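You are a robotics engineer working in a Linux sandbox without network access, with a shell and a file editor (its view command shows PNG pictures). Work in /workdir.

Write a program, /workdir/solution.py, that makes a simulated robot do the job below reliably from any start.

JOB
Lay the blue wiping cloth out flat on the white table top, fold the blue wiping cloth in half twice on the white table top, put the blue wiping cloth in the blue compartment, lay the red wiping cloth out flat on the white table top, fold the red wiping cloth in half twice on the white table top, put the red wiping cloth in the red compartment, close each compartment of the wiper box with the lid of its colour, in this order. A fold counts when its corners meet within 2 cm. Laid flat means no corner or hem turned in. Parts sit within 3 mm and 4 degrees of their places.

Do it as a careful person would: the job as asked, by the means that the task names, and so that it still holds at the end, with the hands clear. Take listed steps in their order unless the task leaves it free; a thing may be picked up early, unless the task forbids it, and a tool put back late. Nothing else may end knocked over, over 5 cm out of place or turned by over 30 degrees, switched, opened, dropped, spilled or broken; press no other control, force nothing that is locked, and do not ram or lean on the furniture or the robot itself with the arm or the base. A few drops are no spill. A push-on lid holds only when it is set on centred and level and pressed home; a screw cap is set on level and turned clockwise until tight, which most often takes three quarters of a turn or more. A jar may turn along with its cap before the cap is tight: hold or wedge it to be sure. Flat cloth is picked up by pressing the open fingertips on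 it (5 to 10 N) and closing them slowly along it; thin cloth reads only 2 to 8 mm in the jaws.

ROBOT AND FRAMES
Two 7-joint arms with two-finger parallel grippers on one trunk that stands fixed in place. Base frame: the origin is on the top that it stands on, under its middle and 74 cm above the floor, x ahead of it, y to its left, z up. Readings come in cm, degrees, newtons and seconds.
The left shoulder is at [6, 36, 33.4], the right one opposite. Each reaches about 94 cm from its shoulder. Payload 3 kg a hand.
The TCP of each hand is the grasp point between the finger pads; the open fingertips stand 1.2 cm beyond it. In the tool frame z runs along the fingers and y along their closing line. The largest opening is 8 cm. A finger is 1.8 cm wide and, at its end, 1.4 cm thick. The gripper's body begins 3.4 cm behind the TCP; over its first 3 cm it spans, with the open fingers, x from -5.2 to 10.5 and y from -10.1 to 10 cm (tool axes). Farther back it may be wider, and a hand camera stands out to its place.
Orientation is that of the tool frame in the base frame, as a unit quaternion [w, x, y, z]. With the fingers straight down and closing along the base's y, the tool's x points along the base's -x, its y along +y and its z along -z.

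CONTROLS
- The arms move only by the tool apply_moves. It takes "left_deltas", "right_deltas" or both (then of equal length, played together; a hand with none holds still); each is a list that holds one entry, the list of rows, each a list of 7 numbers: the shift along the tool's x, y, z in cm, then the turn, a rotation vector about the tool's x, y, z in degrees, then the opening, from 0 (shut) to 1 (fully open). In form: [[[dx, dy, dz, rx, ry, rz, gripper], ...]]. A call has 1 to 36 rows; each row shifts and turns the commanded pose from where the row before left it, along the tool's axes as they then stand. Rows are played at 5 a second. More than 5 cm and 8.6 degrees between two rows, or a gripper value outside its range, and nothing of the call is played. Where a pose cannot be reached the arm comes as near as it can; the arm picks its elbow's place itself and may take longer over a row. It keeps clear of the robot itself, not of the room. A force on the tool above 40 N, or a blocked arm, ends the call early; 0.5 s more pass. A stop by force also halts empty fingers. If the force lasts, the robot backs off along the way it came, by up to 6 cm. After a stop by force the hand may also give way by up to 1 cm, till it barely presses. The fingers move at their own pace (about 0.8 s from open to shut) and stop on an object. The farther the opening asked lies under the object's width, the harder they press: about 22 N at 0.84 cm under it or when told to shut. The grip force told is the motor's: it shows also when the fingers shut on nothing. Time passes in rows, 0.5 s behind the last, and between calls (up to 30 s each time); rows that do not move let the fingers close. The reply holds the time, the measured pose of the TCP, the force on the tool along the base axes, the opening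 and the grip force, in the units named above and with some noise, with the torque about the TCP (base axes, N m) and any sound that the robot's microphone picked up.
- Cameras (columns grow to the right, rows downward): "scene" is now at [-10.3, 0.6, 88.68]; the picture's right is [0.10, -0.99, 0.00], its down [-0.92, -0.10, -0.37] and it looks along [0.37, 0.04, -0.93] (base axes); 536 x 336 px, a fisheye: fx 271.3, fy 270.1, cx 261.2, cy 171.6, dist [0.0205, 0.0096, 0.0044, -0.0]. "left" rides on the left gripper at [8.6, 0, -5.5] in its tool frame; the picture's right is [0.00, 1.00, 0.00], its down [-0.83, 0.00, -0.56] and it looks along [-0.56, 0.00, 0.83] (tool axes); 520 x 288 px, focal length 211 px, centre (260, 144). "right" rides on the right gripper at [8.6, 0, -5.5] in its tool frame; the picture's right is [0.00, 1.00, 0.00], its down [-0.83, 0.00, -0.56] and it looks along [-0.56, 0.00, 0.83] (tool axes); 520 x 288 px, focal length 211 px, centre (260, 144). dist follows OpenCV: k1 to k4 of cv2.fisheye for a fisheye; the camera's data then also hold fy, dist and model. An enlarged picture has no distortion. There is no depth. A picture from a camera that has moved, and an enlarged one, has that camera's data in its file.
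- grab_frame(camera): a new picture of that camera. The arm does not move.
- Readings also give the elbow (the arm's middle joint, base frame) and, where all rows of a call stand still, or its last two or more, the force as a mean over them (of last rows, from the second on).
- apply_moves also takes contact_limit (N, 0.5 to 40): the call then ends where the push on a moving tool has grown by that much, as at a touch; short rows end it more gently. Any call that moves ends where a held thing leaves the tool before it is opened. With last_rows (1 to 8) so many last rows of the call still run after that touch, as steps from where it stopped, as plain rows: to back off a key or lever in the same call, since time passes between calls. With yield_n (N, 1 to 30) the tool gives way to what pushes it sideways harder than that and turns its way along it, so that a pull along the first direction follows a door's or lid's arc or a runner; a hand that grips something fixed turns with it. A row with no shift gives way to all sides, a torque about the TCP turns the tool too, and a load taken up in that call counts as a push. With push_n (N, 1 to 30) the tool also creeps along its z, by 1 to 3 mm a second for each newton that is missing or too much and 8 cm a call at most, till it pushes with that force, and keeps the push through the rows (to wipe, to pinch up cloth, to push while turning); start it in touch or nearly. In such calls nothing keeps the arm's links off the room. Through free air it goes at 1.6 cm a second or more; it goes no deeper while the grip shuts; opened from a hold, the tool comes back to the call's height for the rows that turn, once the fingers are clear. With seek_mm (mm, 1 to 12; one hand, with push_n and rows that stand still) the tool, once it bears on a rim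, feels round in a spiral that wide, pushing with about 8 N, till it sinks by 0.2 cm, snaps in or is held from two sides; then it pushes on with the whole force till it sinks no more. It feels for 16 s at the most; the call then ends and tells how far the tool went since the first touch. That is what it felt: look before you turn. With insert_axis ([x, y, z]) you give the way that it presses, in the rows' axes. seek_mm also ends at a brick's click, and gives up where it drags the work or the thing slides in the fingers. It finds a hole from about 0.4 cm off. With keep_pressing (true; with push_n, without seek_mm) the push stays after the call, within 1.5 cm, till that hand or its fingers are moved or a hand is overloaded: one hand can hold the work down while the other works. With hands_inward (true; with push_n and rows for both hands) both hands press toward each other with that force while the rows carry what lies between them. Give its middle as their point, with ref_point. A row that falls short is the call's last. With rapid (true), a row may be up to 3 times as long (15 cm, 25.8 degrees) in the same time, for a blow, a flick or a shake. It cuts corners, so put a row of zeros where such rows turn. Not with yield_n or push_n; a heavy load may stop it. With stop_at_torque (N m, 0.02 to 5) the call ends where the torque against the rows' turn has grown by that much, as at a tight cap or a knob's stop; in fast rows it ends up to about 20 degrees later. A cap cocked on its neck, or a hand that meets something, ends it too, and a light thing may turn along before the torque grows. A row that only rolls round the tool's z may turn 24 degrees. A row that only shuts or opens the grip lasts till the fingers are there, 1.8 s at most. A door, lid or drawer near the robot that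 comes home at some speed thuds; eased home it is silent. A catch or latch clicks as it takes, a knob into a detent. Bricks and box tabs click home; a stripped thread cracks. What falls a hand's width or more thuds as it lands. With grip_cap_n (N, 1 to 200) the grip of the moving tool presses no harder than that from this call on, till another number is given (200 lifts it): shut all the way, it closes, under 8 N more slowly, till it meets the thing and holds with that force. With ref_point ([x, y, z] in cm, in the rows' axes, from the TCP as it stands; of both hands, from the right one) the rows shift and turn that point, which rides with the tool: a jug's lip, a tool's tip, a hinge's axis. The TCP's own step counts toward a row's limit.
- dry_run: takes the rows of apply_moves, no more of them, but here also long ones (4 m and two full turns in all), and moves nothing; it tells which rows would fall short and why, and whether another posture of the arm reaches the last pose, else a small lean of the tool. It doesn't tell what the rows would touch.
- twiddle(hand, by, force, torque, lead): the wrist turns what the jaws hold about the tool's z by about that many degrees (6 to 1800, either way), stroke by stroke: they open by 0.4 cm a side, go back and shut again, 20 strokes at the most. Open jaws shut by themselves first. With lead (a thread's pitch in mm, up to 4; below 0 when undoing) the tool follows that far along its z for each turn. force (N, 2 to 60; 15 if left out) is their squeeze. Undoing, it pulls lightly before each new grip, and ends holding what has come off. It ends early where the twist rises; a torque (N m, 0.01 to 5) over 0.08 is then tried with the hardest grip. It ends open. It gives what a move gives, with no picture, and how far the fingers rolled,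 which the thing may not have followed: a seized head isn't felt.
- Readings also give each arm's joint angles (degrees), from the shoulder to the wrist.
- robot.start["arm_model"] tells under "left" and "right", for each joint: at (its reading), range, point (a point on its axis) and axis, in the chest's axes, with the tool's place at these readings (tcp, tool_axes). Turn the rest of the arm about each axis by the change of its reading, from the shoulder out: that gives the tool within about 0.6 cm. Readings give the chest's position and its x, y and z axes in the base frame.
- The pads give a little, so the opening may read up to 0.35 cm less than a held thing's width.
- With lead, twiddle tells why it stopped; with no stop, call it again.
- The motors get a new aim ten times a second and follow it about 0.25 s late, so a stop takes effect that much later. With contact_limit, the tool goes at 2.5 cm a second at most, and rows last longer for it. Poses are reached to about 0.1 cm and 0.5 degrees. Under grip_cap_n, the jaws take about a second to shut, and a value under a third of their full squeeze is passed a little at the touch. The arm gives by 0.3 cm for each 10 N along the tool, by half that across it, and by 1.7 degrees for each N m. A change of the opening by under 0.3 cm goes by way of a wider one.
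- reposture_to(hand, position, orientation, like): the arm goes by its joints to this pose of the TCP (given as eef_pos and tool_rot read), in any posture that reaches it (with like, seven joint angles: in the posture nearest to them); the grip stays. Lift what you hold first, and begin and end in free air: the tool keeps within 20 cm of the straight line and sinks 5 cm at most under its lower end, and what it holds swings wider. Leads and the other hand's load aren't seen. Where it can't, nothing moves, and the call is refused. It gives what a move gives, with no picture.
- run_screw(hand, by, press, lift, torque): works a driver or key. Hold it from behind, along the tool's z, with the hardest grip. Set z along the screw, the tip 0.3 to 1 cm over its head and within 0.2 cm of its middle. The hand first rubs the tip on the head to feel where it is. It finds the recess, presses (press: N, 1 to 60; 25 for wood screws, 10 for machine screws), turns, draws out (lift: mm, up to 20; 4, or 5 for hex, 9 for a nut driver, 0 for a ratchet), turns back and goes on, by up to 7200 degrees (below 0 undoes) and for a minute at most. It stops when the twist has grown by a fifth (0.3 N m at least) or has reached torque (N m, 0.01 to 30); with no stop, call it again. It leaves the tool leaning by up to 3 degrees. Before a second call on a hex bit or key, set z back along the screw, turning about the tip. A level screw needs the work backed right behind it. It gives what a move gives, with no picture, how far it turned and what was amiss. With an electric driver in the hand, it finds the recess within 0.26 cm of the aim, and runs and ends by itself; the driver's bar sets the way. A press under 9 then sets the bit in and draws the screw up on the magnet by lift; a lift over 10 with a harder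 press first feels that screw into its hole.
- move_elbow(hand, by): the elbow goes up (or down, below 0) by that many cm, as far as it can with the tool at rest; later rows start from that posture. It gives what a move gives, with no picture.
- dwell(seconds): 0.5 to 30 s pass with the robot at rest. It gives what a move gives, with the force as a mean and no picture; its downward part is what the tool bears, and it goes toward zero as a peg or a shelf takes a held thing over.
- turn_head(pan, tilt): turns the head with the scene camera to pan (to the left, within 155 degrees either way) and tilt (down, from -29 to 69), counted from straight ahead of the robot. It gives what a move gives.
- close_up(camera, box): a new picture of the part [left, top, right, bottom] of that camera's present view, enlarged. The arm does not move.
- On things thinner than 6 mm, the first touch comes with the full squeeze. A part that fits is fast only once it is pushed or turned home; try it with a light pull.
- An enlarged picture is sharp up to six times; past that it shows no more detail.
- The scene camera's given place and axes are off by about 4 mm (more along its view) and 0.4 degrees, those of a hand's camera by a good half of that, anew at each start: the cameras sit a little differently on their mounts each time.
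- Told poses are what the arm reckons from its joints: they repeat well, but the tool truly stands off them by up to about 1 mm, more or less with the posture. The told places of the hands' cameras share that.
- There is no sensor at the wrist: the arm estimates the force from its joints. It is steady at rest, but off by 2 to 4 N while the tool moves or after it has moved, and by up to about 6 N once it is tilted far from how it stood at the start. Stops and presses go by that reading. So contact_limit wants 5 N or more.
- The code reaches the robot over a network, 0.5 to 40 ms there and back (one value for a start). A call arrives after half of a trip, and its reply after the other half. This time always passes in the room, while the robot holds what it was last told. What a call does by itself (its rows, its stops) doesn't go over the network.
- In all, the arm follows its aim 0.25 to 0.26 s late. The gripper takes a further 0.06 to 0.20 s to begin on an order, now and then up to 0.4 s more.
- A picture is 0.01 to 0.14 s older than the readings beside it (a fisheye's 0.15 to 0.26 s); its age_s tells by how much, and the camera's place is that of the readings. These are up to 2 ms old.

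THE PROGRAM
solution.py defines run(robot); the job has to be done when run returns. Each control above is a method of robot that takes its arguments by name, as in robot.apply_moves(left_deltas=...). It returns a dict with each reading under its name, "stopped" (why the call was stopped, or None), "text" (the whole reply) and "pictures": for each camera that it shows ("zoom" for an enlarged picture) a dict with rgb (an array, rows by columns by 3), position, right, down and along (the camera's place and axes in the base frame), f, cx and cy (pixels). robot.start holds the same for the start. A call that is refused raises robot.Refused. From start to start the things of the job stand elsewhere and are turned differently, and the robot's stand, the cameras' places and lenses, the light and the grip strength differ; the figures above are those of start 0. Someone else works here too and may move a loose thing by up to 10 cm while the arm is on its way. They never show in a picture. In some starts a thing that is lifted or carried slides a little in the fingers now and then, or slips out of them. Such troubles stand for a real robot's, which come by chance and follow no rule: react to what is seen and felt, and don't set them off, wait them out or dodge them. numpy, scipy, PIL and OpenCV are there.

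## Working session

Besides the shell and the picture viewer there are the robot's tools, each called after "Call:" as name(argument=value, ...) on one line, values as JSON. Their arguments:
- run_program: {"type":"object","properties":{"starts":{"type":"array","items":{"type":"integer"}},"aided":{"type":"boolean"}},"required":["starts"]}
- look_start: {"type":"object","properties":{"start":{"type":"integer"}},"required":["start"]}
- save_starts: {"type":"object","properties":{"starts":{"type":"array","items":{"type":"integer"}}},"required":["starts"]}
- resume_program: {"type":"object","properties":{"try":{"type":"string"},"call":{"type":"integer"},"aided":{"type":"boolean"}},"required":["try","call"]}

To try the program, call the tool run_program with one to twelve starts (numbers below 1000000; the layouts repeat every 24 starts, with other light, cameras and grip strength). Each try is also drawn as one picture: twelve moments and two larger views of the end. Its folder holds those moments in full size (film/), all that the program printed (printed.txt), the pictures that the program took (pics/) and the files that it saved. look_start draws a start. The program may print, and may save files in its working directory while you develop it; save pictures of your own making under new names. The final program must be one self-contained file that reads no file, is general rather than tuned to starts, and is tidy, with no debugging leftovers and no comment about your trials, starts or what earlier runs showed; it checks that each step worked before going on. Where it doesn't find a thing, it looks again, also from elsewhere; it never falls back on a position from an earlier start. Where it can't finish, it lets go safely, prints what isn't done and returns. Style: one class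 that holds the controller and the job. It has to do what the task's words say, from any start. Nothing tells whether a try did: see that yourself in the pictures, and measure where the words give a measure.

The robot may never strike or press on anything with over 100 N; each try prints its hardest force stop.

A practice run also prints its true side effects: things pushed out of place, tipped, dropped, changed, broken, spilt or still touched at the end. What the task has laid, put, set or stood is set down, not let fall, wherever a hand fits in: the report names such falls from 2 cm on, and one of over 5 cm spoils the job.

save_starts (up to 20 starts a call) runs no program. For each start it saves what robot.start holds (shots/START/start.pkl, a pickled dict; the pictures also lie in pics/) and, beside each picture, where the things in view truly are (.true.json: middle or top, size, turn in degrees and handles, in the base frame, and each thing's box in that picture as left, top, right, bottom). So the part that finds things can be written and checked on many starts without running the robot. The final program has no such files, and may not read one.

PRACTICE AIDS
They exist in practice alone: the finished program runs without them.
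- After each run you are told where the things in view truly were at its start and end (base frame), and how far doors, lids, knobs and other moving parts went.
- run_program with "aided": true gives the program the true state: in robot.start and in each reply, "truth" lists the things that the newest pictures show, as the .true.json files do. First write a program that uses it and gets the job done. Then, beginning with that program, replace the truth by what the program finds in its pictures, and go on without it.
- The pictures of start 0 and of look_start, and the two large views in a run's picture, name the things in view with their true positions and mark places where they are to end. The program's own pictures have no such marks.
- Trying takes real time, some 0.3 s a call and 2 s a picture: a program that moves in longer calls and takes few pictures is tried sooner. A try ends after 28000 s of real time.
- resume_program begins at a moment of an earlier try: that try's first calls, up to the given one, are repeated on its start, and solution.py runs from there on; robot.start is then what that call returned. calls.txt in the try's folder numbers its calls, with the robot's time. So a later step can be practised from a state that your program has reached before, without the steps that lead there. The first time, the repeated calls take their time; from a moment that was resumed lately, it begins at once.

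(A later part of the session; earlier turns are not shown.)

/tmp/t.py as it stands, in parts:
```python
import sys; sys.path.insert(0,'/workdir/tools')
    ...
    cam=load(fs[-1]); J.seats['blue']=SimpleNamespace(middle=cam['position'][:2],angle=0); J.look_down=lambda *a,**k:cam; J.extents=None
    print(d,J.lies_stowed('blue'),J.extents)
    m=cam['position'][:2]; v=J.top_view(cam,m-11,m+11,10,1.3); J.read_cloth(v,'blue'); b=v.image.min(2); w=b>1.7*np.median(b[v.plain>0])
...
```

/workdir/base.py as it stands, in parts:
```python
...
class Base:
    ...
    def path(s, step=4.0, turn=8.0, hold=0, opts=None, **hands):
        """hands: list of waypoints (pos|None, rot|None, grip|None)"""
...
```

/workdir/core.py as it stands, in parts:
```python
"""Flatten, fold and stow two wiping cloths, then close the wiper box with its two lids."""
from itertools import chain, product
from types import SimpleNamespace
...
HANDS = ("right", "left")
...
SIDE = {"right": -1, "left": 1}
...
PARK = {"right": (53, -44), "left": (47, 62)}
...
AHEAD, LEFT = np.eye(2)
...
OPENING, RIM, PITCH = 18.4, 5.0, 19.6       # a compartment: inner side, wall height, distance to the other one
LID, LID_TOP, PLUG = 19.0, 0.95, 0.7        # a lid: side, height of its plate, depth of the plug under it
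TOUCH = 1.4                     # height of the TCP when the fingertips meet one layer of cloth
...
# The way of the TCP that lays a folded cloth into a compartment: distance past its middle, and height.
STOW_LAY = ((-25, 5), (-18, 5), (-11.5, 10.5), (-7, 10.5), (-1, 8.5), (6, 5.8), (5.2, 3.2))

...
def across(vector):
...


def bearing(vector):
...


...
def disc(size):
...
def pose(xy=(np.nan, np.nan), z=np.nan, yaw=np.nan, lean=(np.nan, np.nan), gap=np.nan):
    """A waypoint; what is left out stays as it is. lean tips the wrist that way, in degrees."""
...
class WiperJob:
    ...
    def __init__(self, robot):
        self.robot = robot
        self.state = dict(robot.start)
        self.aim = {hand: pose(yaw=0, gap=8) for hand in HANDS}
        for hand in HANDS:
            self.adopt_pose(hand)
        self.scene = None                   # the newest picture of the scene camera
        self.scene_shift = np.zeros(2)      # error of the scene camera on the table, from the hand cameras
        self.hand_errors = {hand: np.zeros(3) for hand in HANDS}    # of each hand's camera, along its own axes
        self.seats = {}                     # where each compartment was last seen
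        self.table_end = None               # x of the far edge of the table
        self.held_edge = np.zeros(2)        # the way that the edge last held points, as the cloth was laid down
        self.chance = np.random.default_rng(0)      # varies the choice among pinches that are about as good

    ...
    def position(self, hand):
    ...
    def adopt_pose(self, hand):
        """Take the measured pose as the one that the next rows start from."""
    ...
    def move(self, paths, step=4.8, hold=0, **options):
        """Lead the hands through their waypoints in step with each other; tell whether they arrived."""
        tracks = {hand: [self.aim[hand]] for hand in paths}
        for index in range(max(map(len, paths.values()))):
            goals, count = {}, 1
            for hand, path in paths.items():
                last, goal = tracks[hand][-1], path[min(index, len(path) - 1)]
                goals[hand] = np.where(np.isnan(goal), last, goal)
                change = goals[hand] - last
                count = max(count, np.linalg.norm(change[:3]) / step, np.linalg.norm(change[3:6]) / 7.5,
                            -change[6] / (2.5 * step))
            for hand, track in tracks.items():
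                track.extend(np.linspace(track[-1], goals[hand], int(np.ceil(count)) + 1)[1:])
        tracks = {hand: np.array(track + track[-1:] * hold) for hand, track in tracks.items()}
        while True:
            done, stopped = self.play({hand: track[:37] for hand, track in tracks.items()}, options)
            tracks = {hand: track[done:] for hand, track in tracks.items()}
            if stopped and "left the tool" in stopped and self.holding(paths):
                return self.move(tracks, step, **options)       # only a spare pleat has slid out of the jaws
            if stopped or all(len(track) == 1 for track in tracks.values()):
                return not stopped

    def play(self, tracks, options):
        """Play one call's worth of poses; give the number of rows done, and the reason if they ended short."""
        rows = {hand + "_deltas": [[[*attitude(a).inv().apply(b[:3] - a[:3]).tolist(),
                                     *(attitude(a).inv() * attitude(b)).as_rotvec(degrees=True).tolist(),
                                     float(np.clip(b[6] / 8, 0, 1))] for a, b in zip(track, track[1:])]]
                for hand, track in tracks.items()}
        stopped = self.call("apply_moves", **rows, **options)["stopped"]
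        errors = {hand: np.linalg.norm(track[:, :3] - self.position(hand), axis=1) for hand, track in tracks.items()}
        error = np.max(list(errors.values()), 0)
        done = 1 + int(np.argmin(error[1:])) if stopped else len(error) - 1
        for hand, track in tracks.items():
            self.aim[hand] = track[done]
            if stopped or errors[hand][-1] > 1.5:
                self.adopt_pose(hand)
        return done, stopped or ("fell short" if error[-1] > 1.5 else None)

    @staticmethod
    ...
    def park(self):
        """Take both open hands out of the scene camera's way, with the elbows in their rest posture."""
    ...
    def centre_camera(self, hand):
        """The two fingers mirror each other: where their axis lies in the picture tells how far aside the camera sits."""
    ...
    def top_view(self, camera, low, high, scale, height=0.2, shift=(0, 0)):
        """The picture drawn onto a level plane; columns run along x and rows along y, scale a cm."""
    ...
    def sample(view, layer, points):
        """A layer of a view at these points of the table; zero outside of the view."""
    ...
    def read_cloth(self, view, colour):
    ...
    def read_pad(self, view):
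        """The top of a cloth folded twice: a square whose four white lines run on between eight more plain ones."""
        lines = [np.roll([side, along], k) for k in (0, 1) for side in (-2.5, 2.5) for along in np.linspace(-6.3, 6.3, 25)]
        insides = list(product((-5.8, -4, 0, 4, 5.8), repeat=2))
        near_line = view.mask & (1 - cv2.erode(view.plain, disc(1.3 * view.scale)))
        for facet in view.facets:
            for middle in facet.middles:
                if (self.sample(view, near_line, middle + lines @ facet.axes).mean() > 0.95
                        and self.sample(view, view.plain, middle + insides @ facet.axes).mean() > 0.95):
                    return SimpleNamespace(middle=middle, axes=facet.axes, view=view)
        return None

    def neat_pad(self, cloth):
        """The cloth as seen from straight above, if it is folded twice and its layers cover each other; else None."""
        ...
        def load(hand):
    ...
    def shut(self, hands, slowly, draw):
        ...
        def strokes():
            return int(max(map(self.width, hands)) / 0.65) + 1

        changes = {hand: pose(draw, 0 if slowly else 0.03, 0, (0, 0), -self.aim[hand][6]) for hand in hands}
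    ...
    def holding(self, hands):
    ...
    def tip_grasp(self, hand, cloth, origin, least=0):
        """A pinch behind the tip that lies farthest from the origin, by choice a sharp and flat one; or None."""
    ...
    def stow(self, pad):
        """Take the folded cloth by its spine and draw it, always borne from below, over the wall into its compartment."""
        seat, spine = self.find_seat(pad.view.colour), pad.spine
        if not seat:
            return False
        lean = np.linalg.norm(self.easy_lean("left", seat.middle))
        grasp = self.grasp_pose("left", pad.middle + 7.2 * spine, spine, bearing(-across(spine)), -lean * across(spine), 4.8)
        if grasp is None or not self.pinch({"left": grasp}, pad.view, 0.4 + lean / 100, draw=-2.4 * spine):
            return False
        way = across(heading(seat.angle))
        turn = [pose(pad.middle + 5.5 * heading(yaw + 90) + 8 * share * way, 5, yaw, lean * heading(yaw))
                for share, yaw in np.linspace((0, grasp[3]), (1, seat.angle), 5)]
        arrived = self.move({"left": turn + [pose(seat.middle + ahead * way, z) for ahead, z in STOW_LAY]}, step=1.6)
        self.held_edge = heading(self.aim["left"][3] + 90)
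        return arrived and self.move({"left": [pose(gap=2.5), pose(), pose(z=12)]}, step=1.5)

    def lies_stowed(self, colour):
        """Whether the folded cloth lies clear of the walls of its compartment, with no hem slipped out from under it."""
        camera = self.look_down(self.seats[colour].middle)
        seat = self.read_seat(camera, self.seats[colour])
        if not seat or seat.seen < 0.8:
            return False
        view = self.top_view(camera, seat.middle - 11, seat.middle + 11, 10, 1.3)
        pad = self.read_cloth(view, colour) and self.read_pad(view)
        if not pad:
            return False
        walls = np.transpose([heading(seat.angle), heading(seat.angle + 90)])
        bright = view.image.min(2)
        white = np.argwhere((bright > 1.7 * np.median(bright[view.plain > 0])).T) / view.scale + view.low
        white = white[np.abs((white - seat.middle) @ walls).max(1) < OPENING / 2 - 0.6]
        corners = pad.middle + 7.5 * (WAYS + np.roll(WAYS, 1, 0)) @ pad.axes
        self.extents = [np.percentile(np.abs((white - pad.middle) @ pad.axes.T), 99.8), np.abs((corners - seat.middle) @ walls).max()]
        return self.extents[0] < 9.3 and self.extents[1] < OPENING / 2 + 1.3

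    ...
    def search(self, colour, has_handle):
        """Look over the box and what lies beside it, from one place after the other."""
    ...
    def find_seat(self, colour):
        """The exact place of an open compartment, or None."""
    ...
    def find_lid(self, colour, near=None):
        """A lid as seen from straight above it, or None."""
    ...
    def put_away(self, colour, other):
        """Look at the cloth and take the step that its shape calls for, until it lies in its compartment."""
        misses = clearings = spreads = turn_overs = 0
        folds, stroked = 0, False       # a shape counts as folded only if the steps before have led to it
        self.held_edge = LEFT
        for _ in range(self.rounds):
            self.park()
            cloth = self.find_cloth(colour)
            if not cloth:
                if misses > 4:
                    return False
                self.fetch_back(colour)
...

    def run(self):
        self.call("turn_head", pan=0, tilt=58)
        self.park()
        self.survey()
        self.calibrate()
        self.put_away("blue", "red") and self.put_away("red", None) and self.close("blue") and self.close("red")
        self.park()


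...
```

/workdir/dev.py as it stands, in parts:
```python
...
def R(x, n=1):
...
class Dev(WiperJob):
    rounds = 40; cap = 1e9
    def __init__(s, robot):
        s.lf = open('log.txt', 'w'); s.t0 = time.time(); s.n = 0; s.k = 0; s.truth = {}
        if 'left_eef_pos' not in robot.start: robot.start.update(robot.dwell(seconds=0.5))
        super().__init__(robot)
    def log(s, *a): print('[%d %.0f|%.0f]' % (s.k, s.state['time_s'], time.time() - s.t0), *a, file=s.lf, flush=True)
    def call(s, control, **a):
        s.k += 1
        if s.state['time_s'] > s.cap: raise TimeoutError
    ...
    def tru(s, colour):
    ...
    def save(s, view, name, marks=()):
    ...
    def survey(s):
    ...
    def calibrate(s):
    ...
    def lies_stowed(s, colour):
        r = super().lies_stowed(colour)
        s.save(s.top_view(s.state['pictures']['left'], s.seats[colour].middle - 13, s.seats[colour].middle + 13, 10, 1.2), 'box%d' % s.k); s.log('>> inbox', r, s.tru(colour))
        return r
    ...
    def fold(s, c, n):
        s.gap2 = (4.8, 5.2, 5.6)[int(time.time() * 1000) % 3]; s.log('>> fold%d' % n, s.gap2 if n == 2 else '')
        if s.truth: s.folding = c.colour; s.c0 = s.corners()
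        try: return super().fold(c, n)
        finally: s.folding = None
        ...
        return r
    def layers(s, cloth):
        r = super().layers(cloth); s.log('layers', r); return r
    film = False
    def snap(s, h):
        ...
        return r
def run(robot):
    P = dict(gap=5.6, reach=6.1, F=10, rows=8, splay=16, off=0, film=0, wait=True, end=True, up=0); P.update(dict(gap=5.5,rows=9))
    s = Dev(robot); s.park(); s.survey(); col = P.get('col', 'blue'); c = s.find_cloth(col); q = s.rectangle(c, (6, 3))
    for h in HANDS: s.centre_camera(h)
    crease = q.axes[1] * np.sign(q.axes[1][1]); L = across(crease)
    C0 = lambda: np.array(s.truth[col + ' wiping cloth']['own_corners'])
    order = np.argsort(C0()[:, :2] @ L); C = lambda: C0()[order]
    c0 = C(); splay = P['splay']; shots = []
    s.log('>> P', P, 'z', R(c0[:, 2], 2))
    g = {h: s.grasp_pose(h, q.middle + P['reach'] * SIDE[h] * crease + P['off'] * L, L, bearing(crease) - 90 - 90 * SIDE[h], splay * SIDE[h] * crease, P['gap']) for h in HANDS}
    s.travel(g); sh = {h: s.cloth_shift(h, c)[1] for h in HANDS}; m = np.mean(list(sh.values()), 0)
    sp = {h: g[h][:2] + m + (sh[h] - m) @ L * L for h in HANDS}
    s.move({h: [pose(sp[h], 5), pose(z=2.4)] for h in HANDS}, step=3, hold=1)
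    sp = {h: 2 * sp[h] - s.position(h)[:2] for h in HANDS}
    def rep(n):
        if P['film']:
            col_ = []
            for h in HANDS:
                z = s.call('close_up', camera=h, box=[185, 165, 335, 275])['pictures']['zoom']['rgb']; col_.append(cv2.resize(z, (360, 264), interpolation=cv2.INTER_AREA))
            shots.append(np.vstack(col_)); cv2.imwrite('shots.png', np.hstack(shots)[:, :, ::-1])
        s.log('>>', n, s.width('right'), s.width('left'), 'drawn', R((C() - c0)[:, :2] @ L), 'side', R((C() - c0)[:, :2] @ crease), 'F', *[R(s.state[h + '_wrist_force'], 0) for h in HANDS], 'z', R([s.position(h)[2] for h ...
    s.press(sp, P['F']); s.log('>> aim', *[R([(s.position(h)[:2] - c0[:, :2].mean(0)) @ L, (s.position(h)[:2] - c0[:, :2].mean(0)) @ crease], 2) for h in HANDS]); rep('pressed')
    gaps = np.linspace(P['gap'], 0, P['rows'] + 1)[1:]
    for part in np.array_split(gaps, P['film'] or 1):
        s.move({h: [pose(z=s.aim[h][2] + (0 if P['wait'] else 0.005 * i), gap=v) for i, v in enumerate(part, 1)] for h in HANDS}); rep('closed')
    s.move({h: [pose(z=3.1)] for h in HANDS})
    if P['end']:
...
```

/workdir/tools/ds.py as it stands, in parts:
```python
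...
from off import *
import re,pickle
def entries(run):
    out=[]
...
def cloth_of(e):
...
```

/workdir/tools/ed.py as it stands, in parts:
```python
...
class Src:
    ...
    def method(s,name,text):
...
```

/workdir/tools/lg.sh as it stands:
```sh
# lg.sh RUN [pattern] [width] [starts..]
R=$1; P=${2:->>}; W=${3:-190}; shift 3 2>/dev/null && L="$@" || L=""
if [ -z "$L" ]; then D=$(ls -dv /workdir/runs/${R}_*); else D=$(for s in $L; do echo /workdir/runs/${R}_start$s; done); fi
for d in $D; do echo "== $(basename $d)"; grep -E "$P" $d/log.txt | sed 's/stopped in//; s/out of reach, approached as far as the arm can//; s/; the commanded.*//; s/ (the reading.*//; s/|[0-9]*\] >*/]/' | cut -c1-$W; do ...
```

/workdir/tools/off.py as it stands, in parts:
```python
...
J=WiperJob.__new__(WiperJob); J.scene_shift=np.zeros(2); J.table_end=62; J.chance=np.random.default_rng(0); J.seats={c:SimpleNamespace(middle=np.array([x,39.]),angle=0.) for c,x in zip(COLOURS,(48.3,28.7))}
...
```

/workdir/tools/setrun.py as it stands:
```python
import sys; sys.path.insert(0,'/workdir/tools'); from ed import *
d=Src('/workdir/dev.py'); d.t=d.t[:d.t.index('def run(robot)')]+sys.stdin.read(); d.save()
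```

View /workdir/view/a.png

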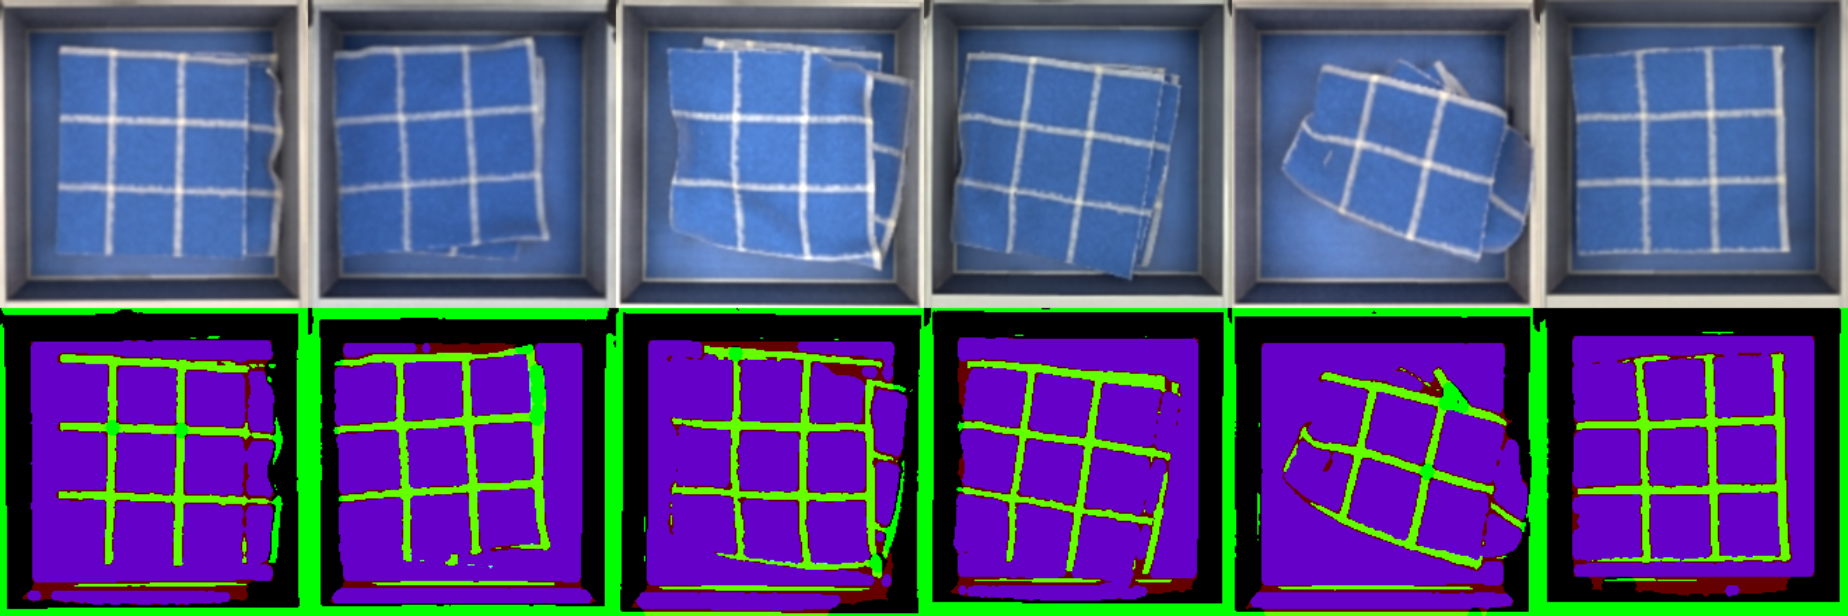

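```bash
cd /workdir && cat > /tmp/t2.py <<'EOF'
import sys; sys.path.insert(0,'/workdir/tools')
from ds import *
for d in '026_start4 030_start1 040_start0 040_start18 040_start21 040_start3'.split():
    fs=[f for f in sorted(glob.glob('/workdir/runs/'+d+'/pics/*_left.png')) if (lambda p: abs(p[0]-48.3)<1 and p[1]>30 and abs(p[2]-30.4)<1)(json.load(open(f[:-4]+'.json'))['position'])]
    cam=load(fs[-1]); m=cam['position'][:2]; view=J.top_view(cam,m-11,m+11,10,1.3); J.read_cloth(view,'blue'); self=J
    lines = [np.roll([side, along], k) for k in (0, 1) for side in (-2.5, 2.5) for along in np.linspace(-6.3, 6.3, 25)]
    insides = list(product((-5.8, -4, 0, 4, 5.8), repeat=2))
    near_line = view.mask & (1 - cv2.erode(view.plain, disc(1.3 * view.scale)))
    print(d,[(np.round(middle-m,1).tolist(),round(bearing(facet.axes[0])),round(self.sample(view, near_line, middle + lines @ facet.axes).mean(),2),self.sample(view, view.plain, middle + insides @ facet.axes).mean()) for facet in view.facets for middle in facet.middles if np.linalg.norm(middle-m)<4])
    b=view.image.min(2); md=np.median(b[view.plain>0]); print('  line/plain',np.percentile(b[40:180,40:180],97)/md, 'wall ring', np.percentile(np.r_[b[12:22,15:205].ravel(),b[198:208,15:205].ravel(),b[15:205,12:22].ravel(),b[15:205,198:208].ravel()],[50,95,99.5])/md)
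EOF
python3 /tmp/t2.py
```

```text
026_start4 [([-0.2, 0.6], 88, np.float64(0.92), np.float64(1.0))]
  line/plain 2.5764897 wall ring [0.97516543 1.62619214 2.00328004]
030_start1 [([0.3, 1.7], 94, np.float64(1.0), np.float64(1.0)), ([0.6, -3.1], 94, np.float64(0.8), np.float64(0.88))]
  line/plain 2.6702554 wall ring [1.00185616 1.42545693 1.64636886]
040_start0 [([0.0, 0.0], 90, np.float64(1.0), np.float64(1.0))]
  line/plain 2.5378594 wall ring [0.98788791 1.81481158 2.4183283 ]
040_start18 [([-0.7, 1.9], 82, np.float64(0.99), np.float64(1.0)), ([-1.5, -3.5], 82, np.float64(0.88), np.float64(0.84))]
  line/plain 2.662496 wall ring [0.93391943 1.37206513 1.66569467]
040_start21 [([2.4, -1.1], 77, np.float64(0.8), np.float64(0.88)), ([-2.7, 0.1], 77, np.float64(0.83), np.float64(0.96))]
  line/plain 2.5962312 wall ring [0.94254695 1.76972031 2.37475266]
040_start3 [([0.4, 1.1], 91, np.float64(1.0), np.float64(1.0)), ([0.5, -3.8], 91, np.float64(0.91), np.float64(0.8))]
  line/plain 2.6437893 wall ring [0.90828351 1.35108601 1.68352968]
```

```bash
cd /workdir && cat > /tmp/e.py <<'EOF'
import sys; sys.path.insert(0,'/workdir/tools'); from ed import *
s=Src()
s.rep('''        near_line = view.mask & (1 - cv2.erode(view.plain, disc(1.3 * view.scale)))
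''','''        far_from_lines = cv2.erode(view.plain, disc(1.3 * view.scale))
''')
s.rep('self.sample(view, near_line, middle + lines @ facet.axes).mean() > 0.95','self.sample(view, far_from_lines, middle + lines @ facet.axes).mean() < 0.05')
s.rep('middle + insides @ facet.axes).mean() > 0.95','middle + insides @ facet.axes).mean() > 0.9')
s.rep('bright > 1.7 *','bright > 1.95 *')
s.rep('.max(1) < OPENING / 2 - 0.6]','.max(1) < OPENING / 2 + 0.6]')
s.rep('if not seat or seat.seen < 0.8:','if not seat:')
s.save()
EOF
python3 /tmp/e.py; sed -i 's/print(d,J.lies_stowed/print(d,J.read_seat(cam,J.seats["blue"]).seen,J.lies_stowed/' /tmp/t.py; python3 /tmp/t.py | grep start; sed -n '/def close/,$p' core.py | head -24; cat tools/sm.py
```

```text
026_start4 1.0 False [np.float64(9.583271555153525), np.float64(8.286264079328255)]
030_start1 1.0 False [np.float64(9.431427861198927), np.float64(9.793135023607705)]
040_start0 1.0 True [np.float64(9.151598410345688), np.float64(7.703157761834241)]
040_start18 1.0 True [np.float64(8.236473718454715), np.float64(10.301000430507617)]
040_start21 1.0 False None
040_start3 0.7272727272727273 True [np.float64(8.68466445135403), np.float64(8.800924832256594)]
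    def close(self, colour):
        """Set the lid on its compartment until it is seen to sit there, centred and home."""
        seat, lid, resting = None, None, None
        for _ in range(8):
            if not lid or lid.top < 3:
                seat = self.find_seat(colour)
            lid = seat and self.find_lid(colour, lid)
            if not lid:
                return False
            if lid.top < 3 or not resting:
                resting, place, top = resting or lid, seat, RIM + LID_TOP - PLUG
            else:
                place, top = resting, LID_TOP
            self.move_lid(lid, place, top)
            lid = self.find_lid(colour, place)
            if lid and np.linalg.norm(lid.middle - seat.middle) < 0.25 and lid.top < RIM + LID_TOP - PLUG + 0.2:
                return True
        return False

    # ------------------------------------------------------------------ the job

    def put_away(self, colour, other):
        """Look at the cloth and take the step that its shape calls for, until it lies in its compartment."""
        misses = clearings = spreads = turn_overs = 0
#!/usr/bin/env python3
# sm.py RUN [starts]: one compact line of events per start
import sys,glob,re
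run=sys.argv[1]
for d in sorted(glob.glob(f'/workdir/runs/{run}_*'),key=lambda d:int(d.split('start')[1])):
    if len(sys.argv)>2 and d.split('start')[1] not in sys.argv[2:]: continue
    o=[]
    for l in open(d+'/log.txt'):
        if '>> see' in l:
            v=re.search(r'v(\d+) area (\d+)',l); m=re.search(r'\((\d), (\d)\) lack (\S+) exc (\S+)',l); t=re.search(r'pair (\S+) all (\S+)',l)
            if m and m[2]=='6': o.append(f'{v[1]}:F{m[3]}')
            elif m and float(m[3])<3: o.append(f"{v[1]}:{'S' if m[1]=='6' else 'P'}{m[3]}/{m[4]}"+(f"({t[1] if m[1]=='6' else t[2]})" if t else ''))
            else: o.append(str(round(int(v[2])/8.4)))
        elif '>> pinch' in l:
            w=re.findall(r' w(\S+)',l); k='H' if len(w)==2 else l.split()[5]
            o.append((k if 'True' in l else k+'x')+('['+','.join(x.lstrip('0') for x in w)+']' if o and o[-1].startswith('fold2') else ''))
        elif '>> fold' in l: o.append('_'.join(l.split()[3:]))
        elif '>> stroke' in l: o.append('st')
        elif '>> fetch' in l: o.append('FETCH')
        elif '>> inbox' in l: t=re.search(r'all (\S+)',l); o.append('BOX'+l.split()[4][0]+(f'({t[1]})' if t else ''))
        elif 'STOP' in l: o.append('!'+('force' if 'force' in l else 'left' if 'left the' in l else 'block' if 'block' in l else 'touch')+l.split()[0][1:])
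        elif '>> !' in l: o.append('!'+('reach' if 'reach' in l else 'snd')+l.split()[0][1:])
        elif 'REFUSED' in l: o.append('!REF')
        elif '>> ev' in l: o.append('_'.join(l.split()[4:]))
    print(d.split('start')[1]+':',' '.join(o))
```

```bash
cd /workdir && cat > /tmp/e.py <<'EOF'
import sys; sys.path.insert(0,'/workdir/tools'); from ed import *
s=Src()
s.rep('np.percentile(np.abs((white - pad.middle) @ pad.axes.T), 99.8)','np.percentile(np.abs((white - pad.middle) @ pad.axes.T), 99.95)')
s.method('close','''    def close(self, colour):
        """Set the lid on its compartment until it is seen to sit there, centred and home."""
        for _ in range(9):
            lid = self.find_lid(colour, self.lids.get(colour))
            if not lid:
                return False
            if lid.top < 3:
                self.lid_rests.setdefault(colour, lid)
                place, top = self.find_seat(colour), SEATED
                lid = self.find_lid(colour, lid)
            elif np.linalg.norm(lid.middle - self.seats[colour].middle) < 0.25 and abs(lid.top - SEATED) < 0.25:
                return True
            else:           # it sits badly and hides its seat, so it goes back to the table first
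                place, top = self.lid_rests.get(colour), LID_TOP
            if not lid or not place:
                return False
            self.move_lid(lid, place, top)
            self.lids[colour] = place
        return False
''')
s.rep('''LID, LID_TOP, PLUG = 19.0, 0.95, 0.7        # a lid: side, height of its plate, depth of the plug under it''',
'''LID, LID_TOP, SEATED = 19.0, 0.95, 5.25     # a lid: side, height of its plate on the table and on the box''')
s.rep('''        self.table_end = None ''','''        self.lids, self.lid_rests = {}, {}  # where each lid was last set down, and where it lay at first
        self.table_end = None ''')
a=s.t.index('    def run(self):'); b=s.t.index('\n\ndef run(robot)')
s.t=s.t[:a]+'''    def get_ready(self):
        """Clear the view, find the box and true up the hand cameras."""
        self.park()
        for pan in (0, 25, -15, 45):
            self.call("turn_head", pan=pan, tilt=58)
            if self.survey():
                self.calibrate()
                return True
        return False

    def run(self):
        steps = [("find the wiper box", self.get_ready),
                 ("flatten, fold and put away the blue cloth", self.put_away, "blue", "red"),
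                 ("flatten, fold and put away the red cloth", self.put_away, "red", None),
                 ("close the blue compartment", self.close, "blue"),
                 ("close the red compartment", self.close, "red"),
                 ("see that the blue lid still sits", self.close, "blue")]
        try:
            while steps and steps[0][1](*steps[0][2:]):
                steps.pop(0)
        except self.robot.Refused as refusal:
            print("The robot refused a move:", refusal)
        self.park()
        for name, *_ in steps:
            print("Not done:", name)
'''+s.t[b:]
s.rep('folds, stroked = 0, False ','folds, stroked = self.folds0, False ')
s.save()
d=Src('/workdir/dev.py')
d.rep("rounds = 40; cap = 1e9","rounds = 40; cap = 1e9; folds0 = 0; extents = shortfall = 0")
d.rep("s.gap2 = (4.8, 5.2, 5.6)[int(time.time() * 1000) % 3]; s.log('>> fold%d' % n, s.gap2 if n == 2 else '')","s.log('>> fold%d' % n); s.folds0 = 0")
d.rep("""    def layers(s, cloth):
        r = super().layers(cloth); s.log('layers', r); return r
""","""    def neat_pad(s, c):
        s.extents = 0; r = super().neat_pad(c); s.save(s.top_view(s.state['pictures']['left'], c.middle - 12, c.middle + 12, 10, 0.9), 'pad%d' % s.k)
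        s.log('>> pad', bool(r), R(s.extents), s.tru(c.colour)); return r
    def corner_stands_up(s, c):
        s.shortfall = -9; r = super().corner_stands_up(c); t = s.truth.get(c.colour + ' wiping cloth')
        s.log('>> ev cor%.1f' % s.shortfall + ('(%.1f)' % max(t['own_corners'], key=lambda p: p[0] - p[1])[2] if t else '')); return r
    def clear_work_place(s, *a):
        r = super().clear_work_place(*a)
        if r: s.log('>> ev clr')
        return r
    def move_lid(s, lid, *a): s.log('>> ev lid'); return super().move_lid(lid, *a)
    def close(s, c):
        r = super().close(c); s.log('>> ev %s%s@%.0f' % (c, 'OK' if r else 'FAIL', s.state['time_s'])); return r
""")
d.rep("        r = super().lies_stowed(colour)\n","        s.extents = 0; r = super().lies_stowed(colour)\n")
d.rep("s.log('>> inbox', r, s.tru(colour))","s.log('>> inbox', r, R(s.extents), s.tru(colour))")
d.save()
m=Src('/workdir/tools/sm.py')
m.rep("        elif '>> inbox' in l: t=re.search(r'all (\\S+)',l); o.append('BOX'+l.split()[4][0]+(f'({t[1]})' if t else ''))","        elif '>> inbox' in l or '>> pad' in l: t=re.search(r'all (\\S+)',l); o.append(('BOX' if 'inbox' in l else 'PAD')+l.split()[4][0]+(f'({t[1]})' if t else '')+('@'+l.split()[1].split('|')[0] if 'inbox' in l else ''))")
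m.save()
EOF
python3 /tmp/e.py; python3 tools/setrun.py <<'EOF'
def run(robot):
    s=Dev(robot); s.cap=300; s.folds0=1
    try:
        s.park(); s.survey()
        for h in HANDS: s.centre_camera(h)
        s.put_away('blue',None)
    except TimeoutError: pass
EOF
cat > /tmp/t.py <<'EOF'
import sys; sys.path.insert(0,'/workdir/tools')
from ds import *
E=entries('040'); e=[e for e in E if e.name=='040_3 v06'][0]; c=cloth_of(e)
J.aim={h:pose(PARK[h],17,-90*SIDE[h],(0,0),4) for h in HANDS}; J.held_edge=LEFT
J.move=lambda p,**k: print({h:np.round(v[-1]) for h,v in p.items()}) or True; J.picture=lambda h: load(e.file)
print(J.corner_stands_up(c),J.shortfall)
for e in E[:4]: print(J.tip_grasp('right',cloth_of(e),np.array([40,0])))
EOF
python3 /tmp/t.py
```

```text
{'right': array([ 62., -20.,  15., 135.,   0.,   0.,   8.])}
False 0.2799078064868272
[ 52.79852074 -24.67128745  10.         165.06859589   0.
   0.           4.        ]
[ 43.06806622 -23.47021175  10.          75.           0.
   0.           4.        ]
[52.21883569 13.098367   10.         45.45257958  0.          0.
  4.        ]
[52.11939755 13.03022148 10.         45.34448284  0.          0.
  4.        ]
```

Call:
resume_program(try="040_start3", call=97, aided=true)

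```text
start 3: the program ran to its end; ended at 290 s after 42 calls; force stops 0; side effects: none; picture: runs/044_start3/film.png
truly, at the start (base frame, cm): blue wiping cloth middle [48.5, -15.3, 1.8], its own corners [[47.1, -16.9, 0.1], [41.3, -9.3, 3.0], [44.9, -18.1, 5.2], [58.4, -21.1, 0.1]], 25% lying open; white table top top [19.5, 11.0, 0.0], turned 90.0 degrees; blue compartment top [48.3, 39.0, 0.4], turned 90.0 degrees; red wiping cloth middle [22.5, -16.7, 1.5], its own corners [[23.2, -27.4, 0.1], [26.2, -18.1, 0.1], [31.3, -6.5, 0.1], [14.7, -11.4, 0.1]], 32% lying open; red compartment top [28.7, 39.0, 0.4], turned 90.0 degrees; blue lid middle [14.7, 65.6, 1.8], turned 129.0 degrees; red lid middle [48.7, 61.6, 1.8], turned 94.0 degrees
truly, at the end (base frame, cm): blue wiping cloth middle [48.8, 38.4, 0.8], its own corners [[55.2, 30.6, 1.1], [55.4, 32.0, 1.7], [56.6, 32.4, 0.5], [55.6, 30.7, 0.5]], 27% lying open; white table top top [19.5, 11.0, 0.0], turned 90.0 degrees; blue compartment top [48.3, 39.0, 0.4], turned 90.0 degrees; red wiping cloth middle [47.6, -47.1, 2.2], its own corners [[45.8, -52.2, 0.1], [52.6, -44.9, 0.1], [56.3, -51.2, 0.5], [48.3, -45.9, 0.2]], 19% lying open; red compartment top [28.7, 39.0, 0.4], turned 90.0 degrees; blue lid middle [14.7, 65.6, 1.8], turned 129.0 degrees; red lid middle [48.7, 61.6, 1.8], turned 94.0 degrees; wiper box middle [38.5, 39.0, 2.5], turned 90.0 degrees
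```

```bash
cd /workdir; bash tools/lg.sh 044 ">" 220; cat runs/044_start3/printed.txt | tail
```

```text
== 044_start3
[2 206] survey 27.2 62.0
[5 206] survey 27.2 62.0
[6 206] see v01 area 409 [18] (6, 3) lack 1.0 exc 0.6 open 0.51 top 0.8 pair 0.4 all 29.8 [[55.9,-9.6,0.5],[55.9,-9.4,0.7],[36.1,12.7,0.5],[36.3,12.4,0.4]]
[6 206] fold2
[8 210] shift right [0.22,0.76] 0.99
[9 210] shift left [0.58,1.14] 0.99
[15 220] STOP  row 8 (left hand): the held thing left the tool
[17 239] pinch True r [36,-8,41] w0.33 l [45,0,-139] w0.63
[17 239] drawn [-14.8,-14.7,15.0,14.7] [6.6,6.7,6.6,6.5] [-13.0,-12.9,11.6,12.4] [6.5,6.7,8.5,7.9]
[18 243] hang 0.33 0.48 [[66.5,2.6,1.4],[67.7,3.1,2.4],[66.0,4.6,3.2],[65.0,3.1,1.6]]
[24 257] survey 27.2 62.0
[25 257] see v02 area 204 [7] (3, 3) lack 0.8 exc 0.5 open 0.27 top 2.4 pair 1.7 all 2.0 [[57.8,3.2,0.8],[57.4,3.5,1.1],[56.4,4.5,0.1],[57.8,3.5,0.1]]
[27 261] pad True [7.2,7.6,7.3,7.6] open 0.27 top 2.4 pair 1.7 all 2.0 [[57.8,3.2,0.8],[57.4,3.5,1.1],[56.4,4.5,0.1],[57.8,3.5,0.1]]
[29 265] seat [48.26,38.87,0.06,18.32] wiper box [38.5,39.0,2.5] yaw 90.0 tilt 0
[31 269] shift left [0.06,0.04] 0.99
[37 276] pinch True l [43,-4,93] w0.24
[42 290] seat [48.26,38.88,0.07,18.3] wiper box [38.5,39.0,2.5] yaw 90.0 tilt 0
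[42 290] inbox True [9.1,8.1] open 0.27 top 3.5 pair 1.7 all 2.4 [[55.2,30.6,1.1],[55.4,32.0,1.7],[56.6,32.4,0.5],[55.6,30.7,0.5]]
```

```bash
cd /workdir && awk '/^\[9 /{on=1} /^\[22 /{on=0} /^\[31 /{on=1} on' runs/044_start3/log.txt | grep app | cut -c1-120; awk '/^\[8 /{on=1} /^\[15 /{on=0} on' runs/043_start3/log.txt | grep app | cut -c1-120; python3 tools/m.py a 3 450 runs/044_start3/v0[234]*.png
```

```text
[10 212|15] app r [36.49,-6.9,2.46] F [-0.0,-1.0,1.0] w 5.4 q [44,25,-0,157,2,-17,1]
[10 212|15] app l [45.6,1.25,2.02] F [1.0,-1.0,2.0] w 5.4 q [10,36,27,127,-1,25,-106]
[11 213|18] app r [36.52,-6.92,1.7] F [-0.0,-1.0,0.0] w 5.4 q [44,27,0,156,2,-18,1]
[11 213|18] app l [45.69,1.2,1.64] F [-1.0,0.0,12.0] w 5.4 q [10,36,27,127,-1,24,-106]
[12 214|21] app r [36.54,-6.9,1.6] F [0.0,-1.0,3.0] w 5.4 q [44,27,-0,156,2,-18,1]
[12 214|21] app l [45.69,1.2,1.64] F [-0.0,-0.0,12.0] w 5.4 q [10,36,26,127,-1,24,-106]
[13 214|24] app r [36.63,-6.85,1.58] F [-1.0,-2.0,15.0] w 5.4 q [45,27,-0,156,2,-18,1]
[13 214|24] app l [45.69,1.2,1.64] F [-0.0,0.0,11.0] w 5.4 q [10,36,26,127,-1,24,-106]
[14 215|26] app r [36.57,-6.9,1.59] F [0.0,0.0,7.0] w 5.4 q [44,27,-0,156,2,-18,1]
[14 215|26] app l [45.69,1.21,1.64] F [-0.0,-0.0,12.0] w 5.4 q [10,36,26,127,-1,24,-106]
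[15 220|49] app r [36.6,-6.94,1.61] F [-0.0,-1.0,1.0] w 0.66 q [44,27,-0,156,2,-19,1]
[15 220|49] app l [45.82,1.25,1.72] F [2.0,-2.0,3.0] w 0.63 q [10,36,26,127,-1,24,-105]
[16 238|123] app r [36.58,-6.93,1.58] F [0.0,-1.0,2.0] w 0.33 q [45,27,-1,156,2,-19,1]
[16 238|123] app l [45.72,1.09,1.7] F [0.0,-1.0,3.0] w 0.63 q [10,37,27,127,-1,24,-105]
[17 239|127] app r [36.6,-6.92,3.08] F [0.0,-1.0,-0.0] w 0.33 q [45,24,-1,157,2,-17,0]
[17 239|127] app l [45.7,1.15,3.14] F [1.0,-2.0,-1.0] w 0.63 q [8,34,28,128,-0,26,-105]
[18 243|148] app r [65.99,-9.9,16.4] F [-1.0,-0.0,0.0] w 0.33 q [-21,34,44,115,-24,26,-55]
[18 243|148] app l [65.97,2.17,16.44] F [1.0,-2.0,1.0] w 0.48 q [13,31,16,109,3,26,-67]
[19 246|165] app r [44.98,-9.85,2.97] F [0.0,-0.0,-0.0] w 0.33 q [43,32,-15,150,-22,-28,-35]
[19 246|165] app l [44.96,2.2,2.87] F [2.0,-2.0,-0.0] w 0.45 q [42,33,1,144,5,-22,-53]
[20 248|174] app r [39.0,-9.76,2.72] F [-1.0,0.0,-0.0] w 3.24 q [-6,30,28,150,-48,-2,-24]
[20 248|174] app l [38.92,2.1,2.68] F [1.0,-0.0,1.0] w 3.15 q [13,30,26,146,-6,-3,-49]
[21 250|177] app r [52.94,-9.72,11.01] F [1.0,-0.0,1.0] w 3.24 q [-35,37,57,132,-36,26,-42]
[21 250|177] app l [52.97,2.04,10.93] F [0.0,-2.0,1.0] w 3.15 q [-0,28,33,127,-2,21,-59]
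[32 270|206] app l [43.14,-4.35,2.55] F [1.0,-4.0,2.0] w 4.83 q [87,41,-36,122,46,32,109]
[33 271|210] app l [43.22,-4.29,1.69] F [1.0,-3.0,2.0] w 4.83 q [86,42,-35,122,47,31,109]
[34 272|214] app l [43.26,-4.33,1.54] F [-1.0,-2.0,6.0] w 4.8 q [86,42,-35,122,48,30,109]
[35 273|216] app l [43.24,-4.35,1.51] F [-0.0,-2.0,8.0] w 4.83 q [86,42,-35,122,48,30,109]
[36 275|225] app l [45.57,-4.25,1.54] F [-3.0,-1.0,8.0] w 0.24 q [83,44,-34,118,47,32,107]
[37 276|228] app l [45.53,-4.11,2.84] F [1.0,-2.0,-0.0] w 0.24 q [84,42,-36,119,45,33,108]
[38 283|261] app l [48.22,33.31,9.93] F [0.0,-2.0,-1.0] w 0.24 q [44,10,-38,152,16,22,-8]
[39 286|274] app l [48.18,43.99,3.16] F [1.0,-0.0,2.0] w 0.24 q [21,24,-24,146,39,15,-39]
[40 288|282] app l [48.14,44.02,11.86] F [1.0,-1.0,-1.0] w 2.52 q [36,7,-44,151,11,24,-18]
[41 290|285] app l [52.17,38.82,20.95] F [1.0,0.0,-1.0] w 8.01 q [39,20,-45,116,10,84,-12]
[10 212|16] app r [36.29,-7.04,2.52] F [-0.0,-1.0,1.0] w 5.58 q [44,25,-0,157,1,-18,2]
[10 212|16] app l [45.38,1.13,1.95] F [1.0,-1.0,2.0] w 5.49 q [10,36,27,128,-1,24,-105]
[11 213|21] app r [36.38,-7.15,1.73] F [0.0,-0.0,0.0] w 5.19 q [44,27,-0,156,1,-19,2]
[11 213|21] app l [45.59,0.98,1.66] F [-0.0,0.0,12.0] w 5.49 q [10,36,26,127,-1,24,-105]
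[12 214|25] app r [36.4,-7.12,1.58] F [-1.0,-1.0,10.0] w 5.49 q [45,27,-0,156,1,-19,1]
[12 214|25] app l [45.59,0.98,1.66] F [-0.0,0.0,12.0] w 5.49 q [10,36,26,127,-1,24,-105]
[13 229|85] app r [36.41,-7.06,1.6] F [-1.0,-1.0,7.0] w 0.93 q [44,27,-0,156,1,-19,2]
[13 229|85] app l [45.66,0.97,1.68] F [2.0,-1.0,12.0] w 0.24 q [10,36,27,127,-1,24,-105]
[14 229|90] app r [36.32,-7.16,3.21] F [1.0,1.0,0.0] w 0.93 q [44,23,-0,158,1,-16,1]
[14 229|90] app l [45.49,1.09,2.67] F [1.0,-0.0,1.0] w 0.24 q [9,35,28,128,-1,25,-105]
```

View /workdir/view/a.png

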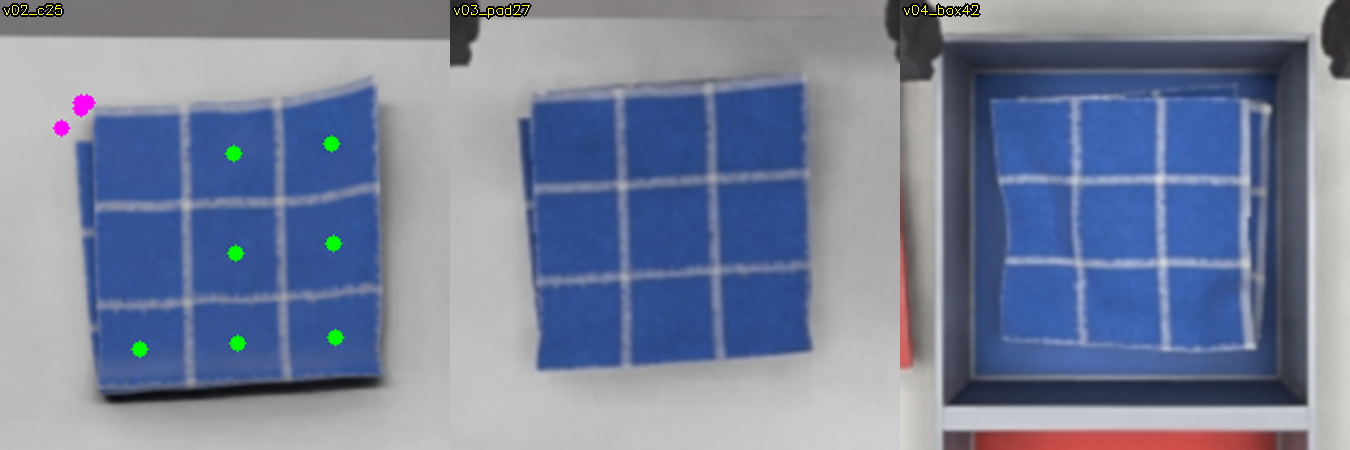

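```bash
cd /workdir && cat > /tmp/e.py <<'EOF'
import sys; sys.path.insert(0,'/workdir/tools'); from ed import *
s=Src()
s.rep('from itertools import','import re\nfrom itertools import')
s.rep('''        errors = {hand: np.linalg.norm(track[:, :3] - self.position(hand), axis=1) for hand, track in tracks.items()}
        error = np.max(list(errors.values()), 0)
        done = 1 + int(np.argmin(error[1:])) if stopped else len(error) - 1
        for hand, track in tracks.items():
            self.aim[hand] = track[done]
            if stopped or errors[hand][-1] > 1.5:
                self.adopt_pose(hand)
        return done, stopped or ("fell short" if error[-1] > 1.5 else None)
''','''        last_row = re.search(r"row (\\d+)", stopped or "")
        done = min(int(last_row[1]) if last_row else 36, *(len(track) - 1 for track in tracks.values()))
        short = [hand for hand, track in tracks.items() if np.linalg.norm(track[-1, :3] - self.position(hand)) > 1.5]
        for hand, track in tracks.items():
            self.aim[hand] = track[done]
            if stopped or hand in short:
                self.adopt_pose(hand)
        return done, stopped or ("fell short" if short else None)
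''')
s.rep('''            if stopped and "left the tool" in stopped and self.holding(paths):
                return self.move(tracks, step, **options)       # only a spare pleat has slid out of the jaws
            if stopped or all(len(track) == 1 for track in tracks.values()):
                return not stopped
''','''            if stopped and not ("left the tool" in stopped and self.holding(paths)):
                return False
            if all(len(track) == 1 for track in tracks.values()):
                return True
            if stopped:         # only a spare pleat has slid out of the jaws
                return self.move({hand: track[1:] for hand, track in tracks.items()}, step, **options)
''')
s.rep('''            return int(max(map(self.width, hands)) / 0.65) + 1
''','''            return int(max(map(self.width, hands)) / (0.4 if any(draw) else 0.65)) + 1
''')
s.rep("pad.middle + 7.2 * spine, spine, bearing(-across(spine)), -lean * across(spine), 4.8)","pad.middle + 6.2 * spine, spine, bearing(-across(spine)), -lean * across(spine), 4.8)")
s.rep("pad.middle + 5.5 * heading","pad.middle + 4.5 * heading")
s.rep("(-1, 8.5), (6, 5.8), (5.2, 3.2))","(-1.5, 8.5), (5.4, 5.5), (4.3, 2.9))")
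s.save()
EOF
python3 /tmp/e.py
```

```text
(no output)
```

Call:
resume_program(try="040_start3", call=97, aided=true)

```text
start 3: the program ran to its end; ended at 303 s after 47 calls; force stops 0; side effects: wiper blue is still touched; picture: runs/045_start3/film.png
truly, at the start (base frame, cm): blue wiping cloth middle [48.5, -15.3, 1.8], its own corners [[47.1, -16.9, 0.1], [41.3, -9.3, 3.0], [44.9, -18.1, 5.2], [58.4, -21.1, 0.1]], 25% lying open; white table top top [19.5, 11.0, 0.0], turned 90.0 degrees; blue compartment top [48.3, 39.0, 0.4], turned 90.0 degrees; red wiping cloth middle [22.5, -16.7, 1.5], its own corners [[23.2, -27.4, 0.1], [26.2, -18.1, 0.1], [31.3, -6.5, 0.1], [14.7, -11.4, 0.1]], 32% lying open; red compartment top [28.7, 39.0, 0.4], turned 90.0 degrees; blue lid middle [14.7, 65.6, 1.8], turned 129.0 degrees; red lid middle [48.7, 61.6, 1.8], turned 94.0 degrees
truly, at the end (base frame, cm): blue wiping cloth middle [39.5, -1.5, 0.7], its own corners [[37.0, -15.8, 2.7], [53.6, -0.5, 0.3], [36.4, 17.2, 0.8], [48.8, 2.0, 0.1]], 44% lying open; white table top top [19.5, 11.0, 0.0], turned 90.0 degrees; red wiping cloth middle [47.6, -47.1, 2.2], its own corners [[45.8, -52.2, 0.1], [52.6, -44.9, 0.1], [56.3, -51.2, 0.5], [48.3, -45.9, 0.2]], 19% lying open; red compartment top [28.7, 39.0, 0.4], turned 90.0 degrees; blue lid middle [14.7, 65.6, 1.8], turned 129.0 degrees; red lid middle [48.7, 61.6, 1.8], turned 94.0 degrees; wiper box middle [38.5, 39.0, 2.5], turned 90.0 degrees
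```

```bash
cd /workdir; bash tools/lg.sh 045 ">>|drawn" 220; cat runs/045_start3/printed.txt | tail; tail -12 runs/045_start3/log.txt | grep app | cut -c1-90; python3 tools/m.py a 3 350 runs/045_start3/v0[234]*.png
```

```text
== 045_start3
[6 206] see v01 area 409 [18] (6, 3) lack 1.0 exc 0.6 open 0.51 top 0.8 pair 0.4 all 29.8 [[55.9,-9.6,0.5],[55.9,-9.4,0.7],[36.1,12.7,0.5],[36.3,12.4,0.4]]
[6 206] fold2
[14 224] pinch True r [36,-8,41] w0.81 l [45,0,-139] w0.30
[14 224] drawn [-14.9,-14.7,14.9,14.6] [6.5,6.7,6.6,6.5] [-13.1,-13.0,11.3,11.7] [6.8,6.8,8.1,7.6]
[22 243] see v02 area 247 [5, 1] (3, 3) lack 1.4 exc 3.3 open 0.33 top 2.9 pair 1.4 all 14.1 [[63.4,-8.2,0.4],[57.7,2.1,0.4],[57.0,3.3,0.1],[63.1,-9.4,-0.2]]
[24 248] pad False [7.2,10.9,12.5,7.4] open 0.33 top 2.9 pair 1.4 all 14.1 [[63.4,-8.2,0.4],[57.7,2.1,0.4],[57.0,3.3,0.1],[63.1,-9.4,-0.2]]
[25 250] ! right hand : row 7 (row 7: the arm would meet the other arm; short by 2.7 cm and 3.0 degrees)
[25 250] pinch False r [59,-9,52] w4.05
[26 251] ! right hand : row 2 (row 2: the arm would meet the other arm; short by 4.0 cm and 4.0 degrees)
[26 251] pinch False r [59,-9,52] w4.44
[29 256] see v04 area 247 [5, 1] (3, 3) lack 1.5 exc 3.3 open 0.33 top 2.9 pair 1.4 all 14.1 [[63.4,-8.2,0.4],[57.7,2.1,0.4],[57.0,3.3,0.1],[63.1,-9.4,-0.2]]
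[35 268] pinch True r [59,-9,52] w0.21
[39 278] see v05 area 335 [6, 2, 1] (3, 3) lack 2.1 exc 5.5 open 0.43 top 3.6 pair 20.1 all 34.2 [[47.3,-25.3,2.4],[54.7,-12.6,0.2],[51.0,8.6,0.2],[39.6,-8.0,0.1]]
[45 295] pinch True l [50,4,-141] w0.24
[40 282|225] app l [50.09,4.38,9.58] F [0.0,0.0,-0.0] w 3.99 q [0,27,34,127,-28,34,-86]
[41 284|232] app l [50.07,4.53,1.96] F [1.0,-1.0,-1.0] w 3.99 q [6,37,26,124,-36,26,-80]
[42 285|236] app l [50.27,4.5,1.37] F [0.0,-1.0,5.0] w 3.99 q [7,38,25,124,-37,26,-80]
[43 286|238] app l [50.3,4.47,1.36] F [-0.0,0.0,10.0] w 3.99 q [7,38,25,124,-37,26,-80]
[44 294|267] app l [50.34,4.4,1.36] F [1.0,-3.0,8.0] w 0.54 q [7,38,25,124,-37,26,-80]
[45 295|272] app l [50.21,4.56,2.41] F [0.0,-3.0,-1.0] w 0.24 q [6,36,26,124,-36,27,-81]
[46 299|286] app r [66.06,-19.6,25.35] F [-1.0,-0.0,1.0] w 0.21 q [6,13,10,116,-8,41,-76]
[46 299|286] app l [65.78,13.86,25.08] F [1.0,-2.0,1.0] w 0.24 q [-10,19,33,112,-21,44,-99
[47 303|305] app r [36.26,-19.34,2.67] F [0.0,0.0,1.0] w 0.21 q [25,17,-5,162,-36,-1,-40]
[47 303|305] app l [36.01,14.04,2.42] F [2.0,-1.0,0.0] w 0.24 q [10,20,15,154,-58,8,-52]
```

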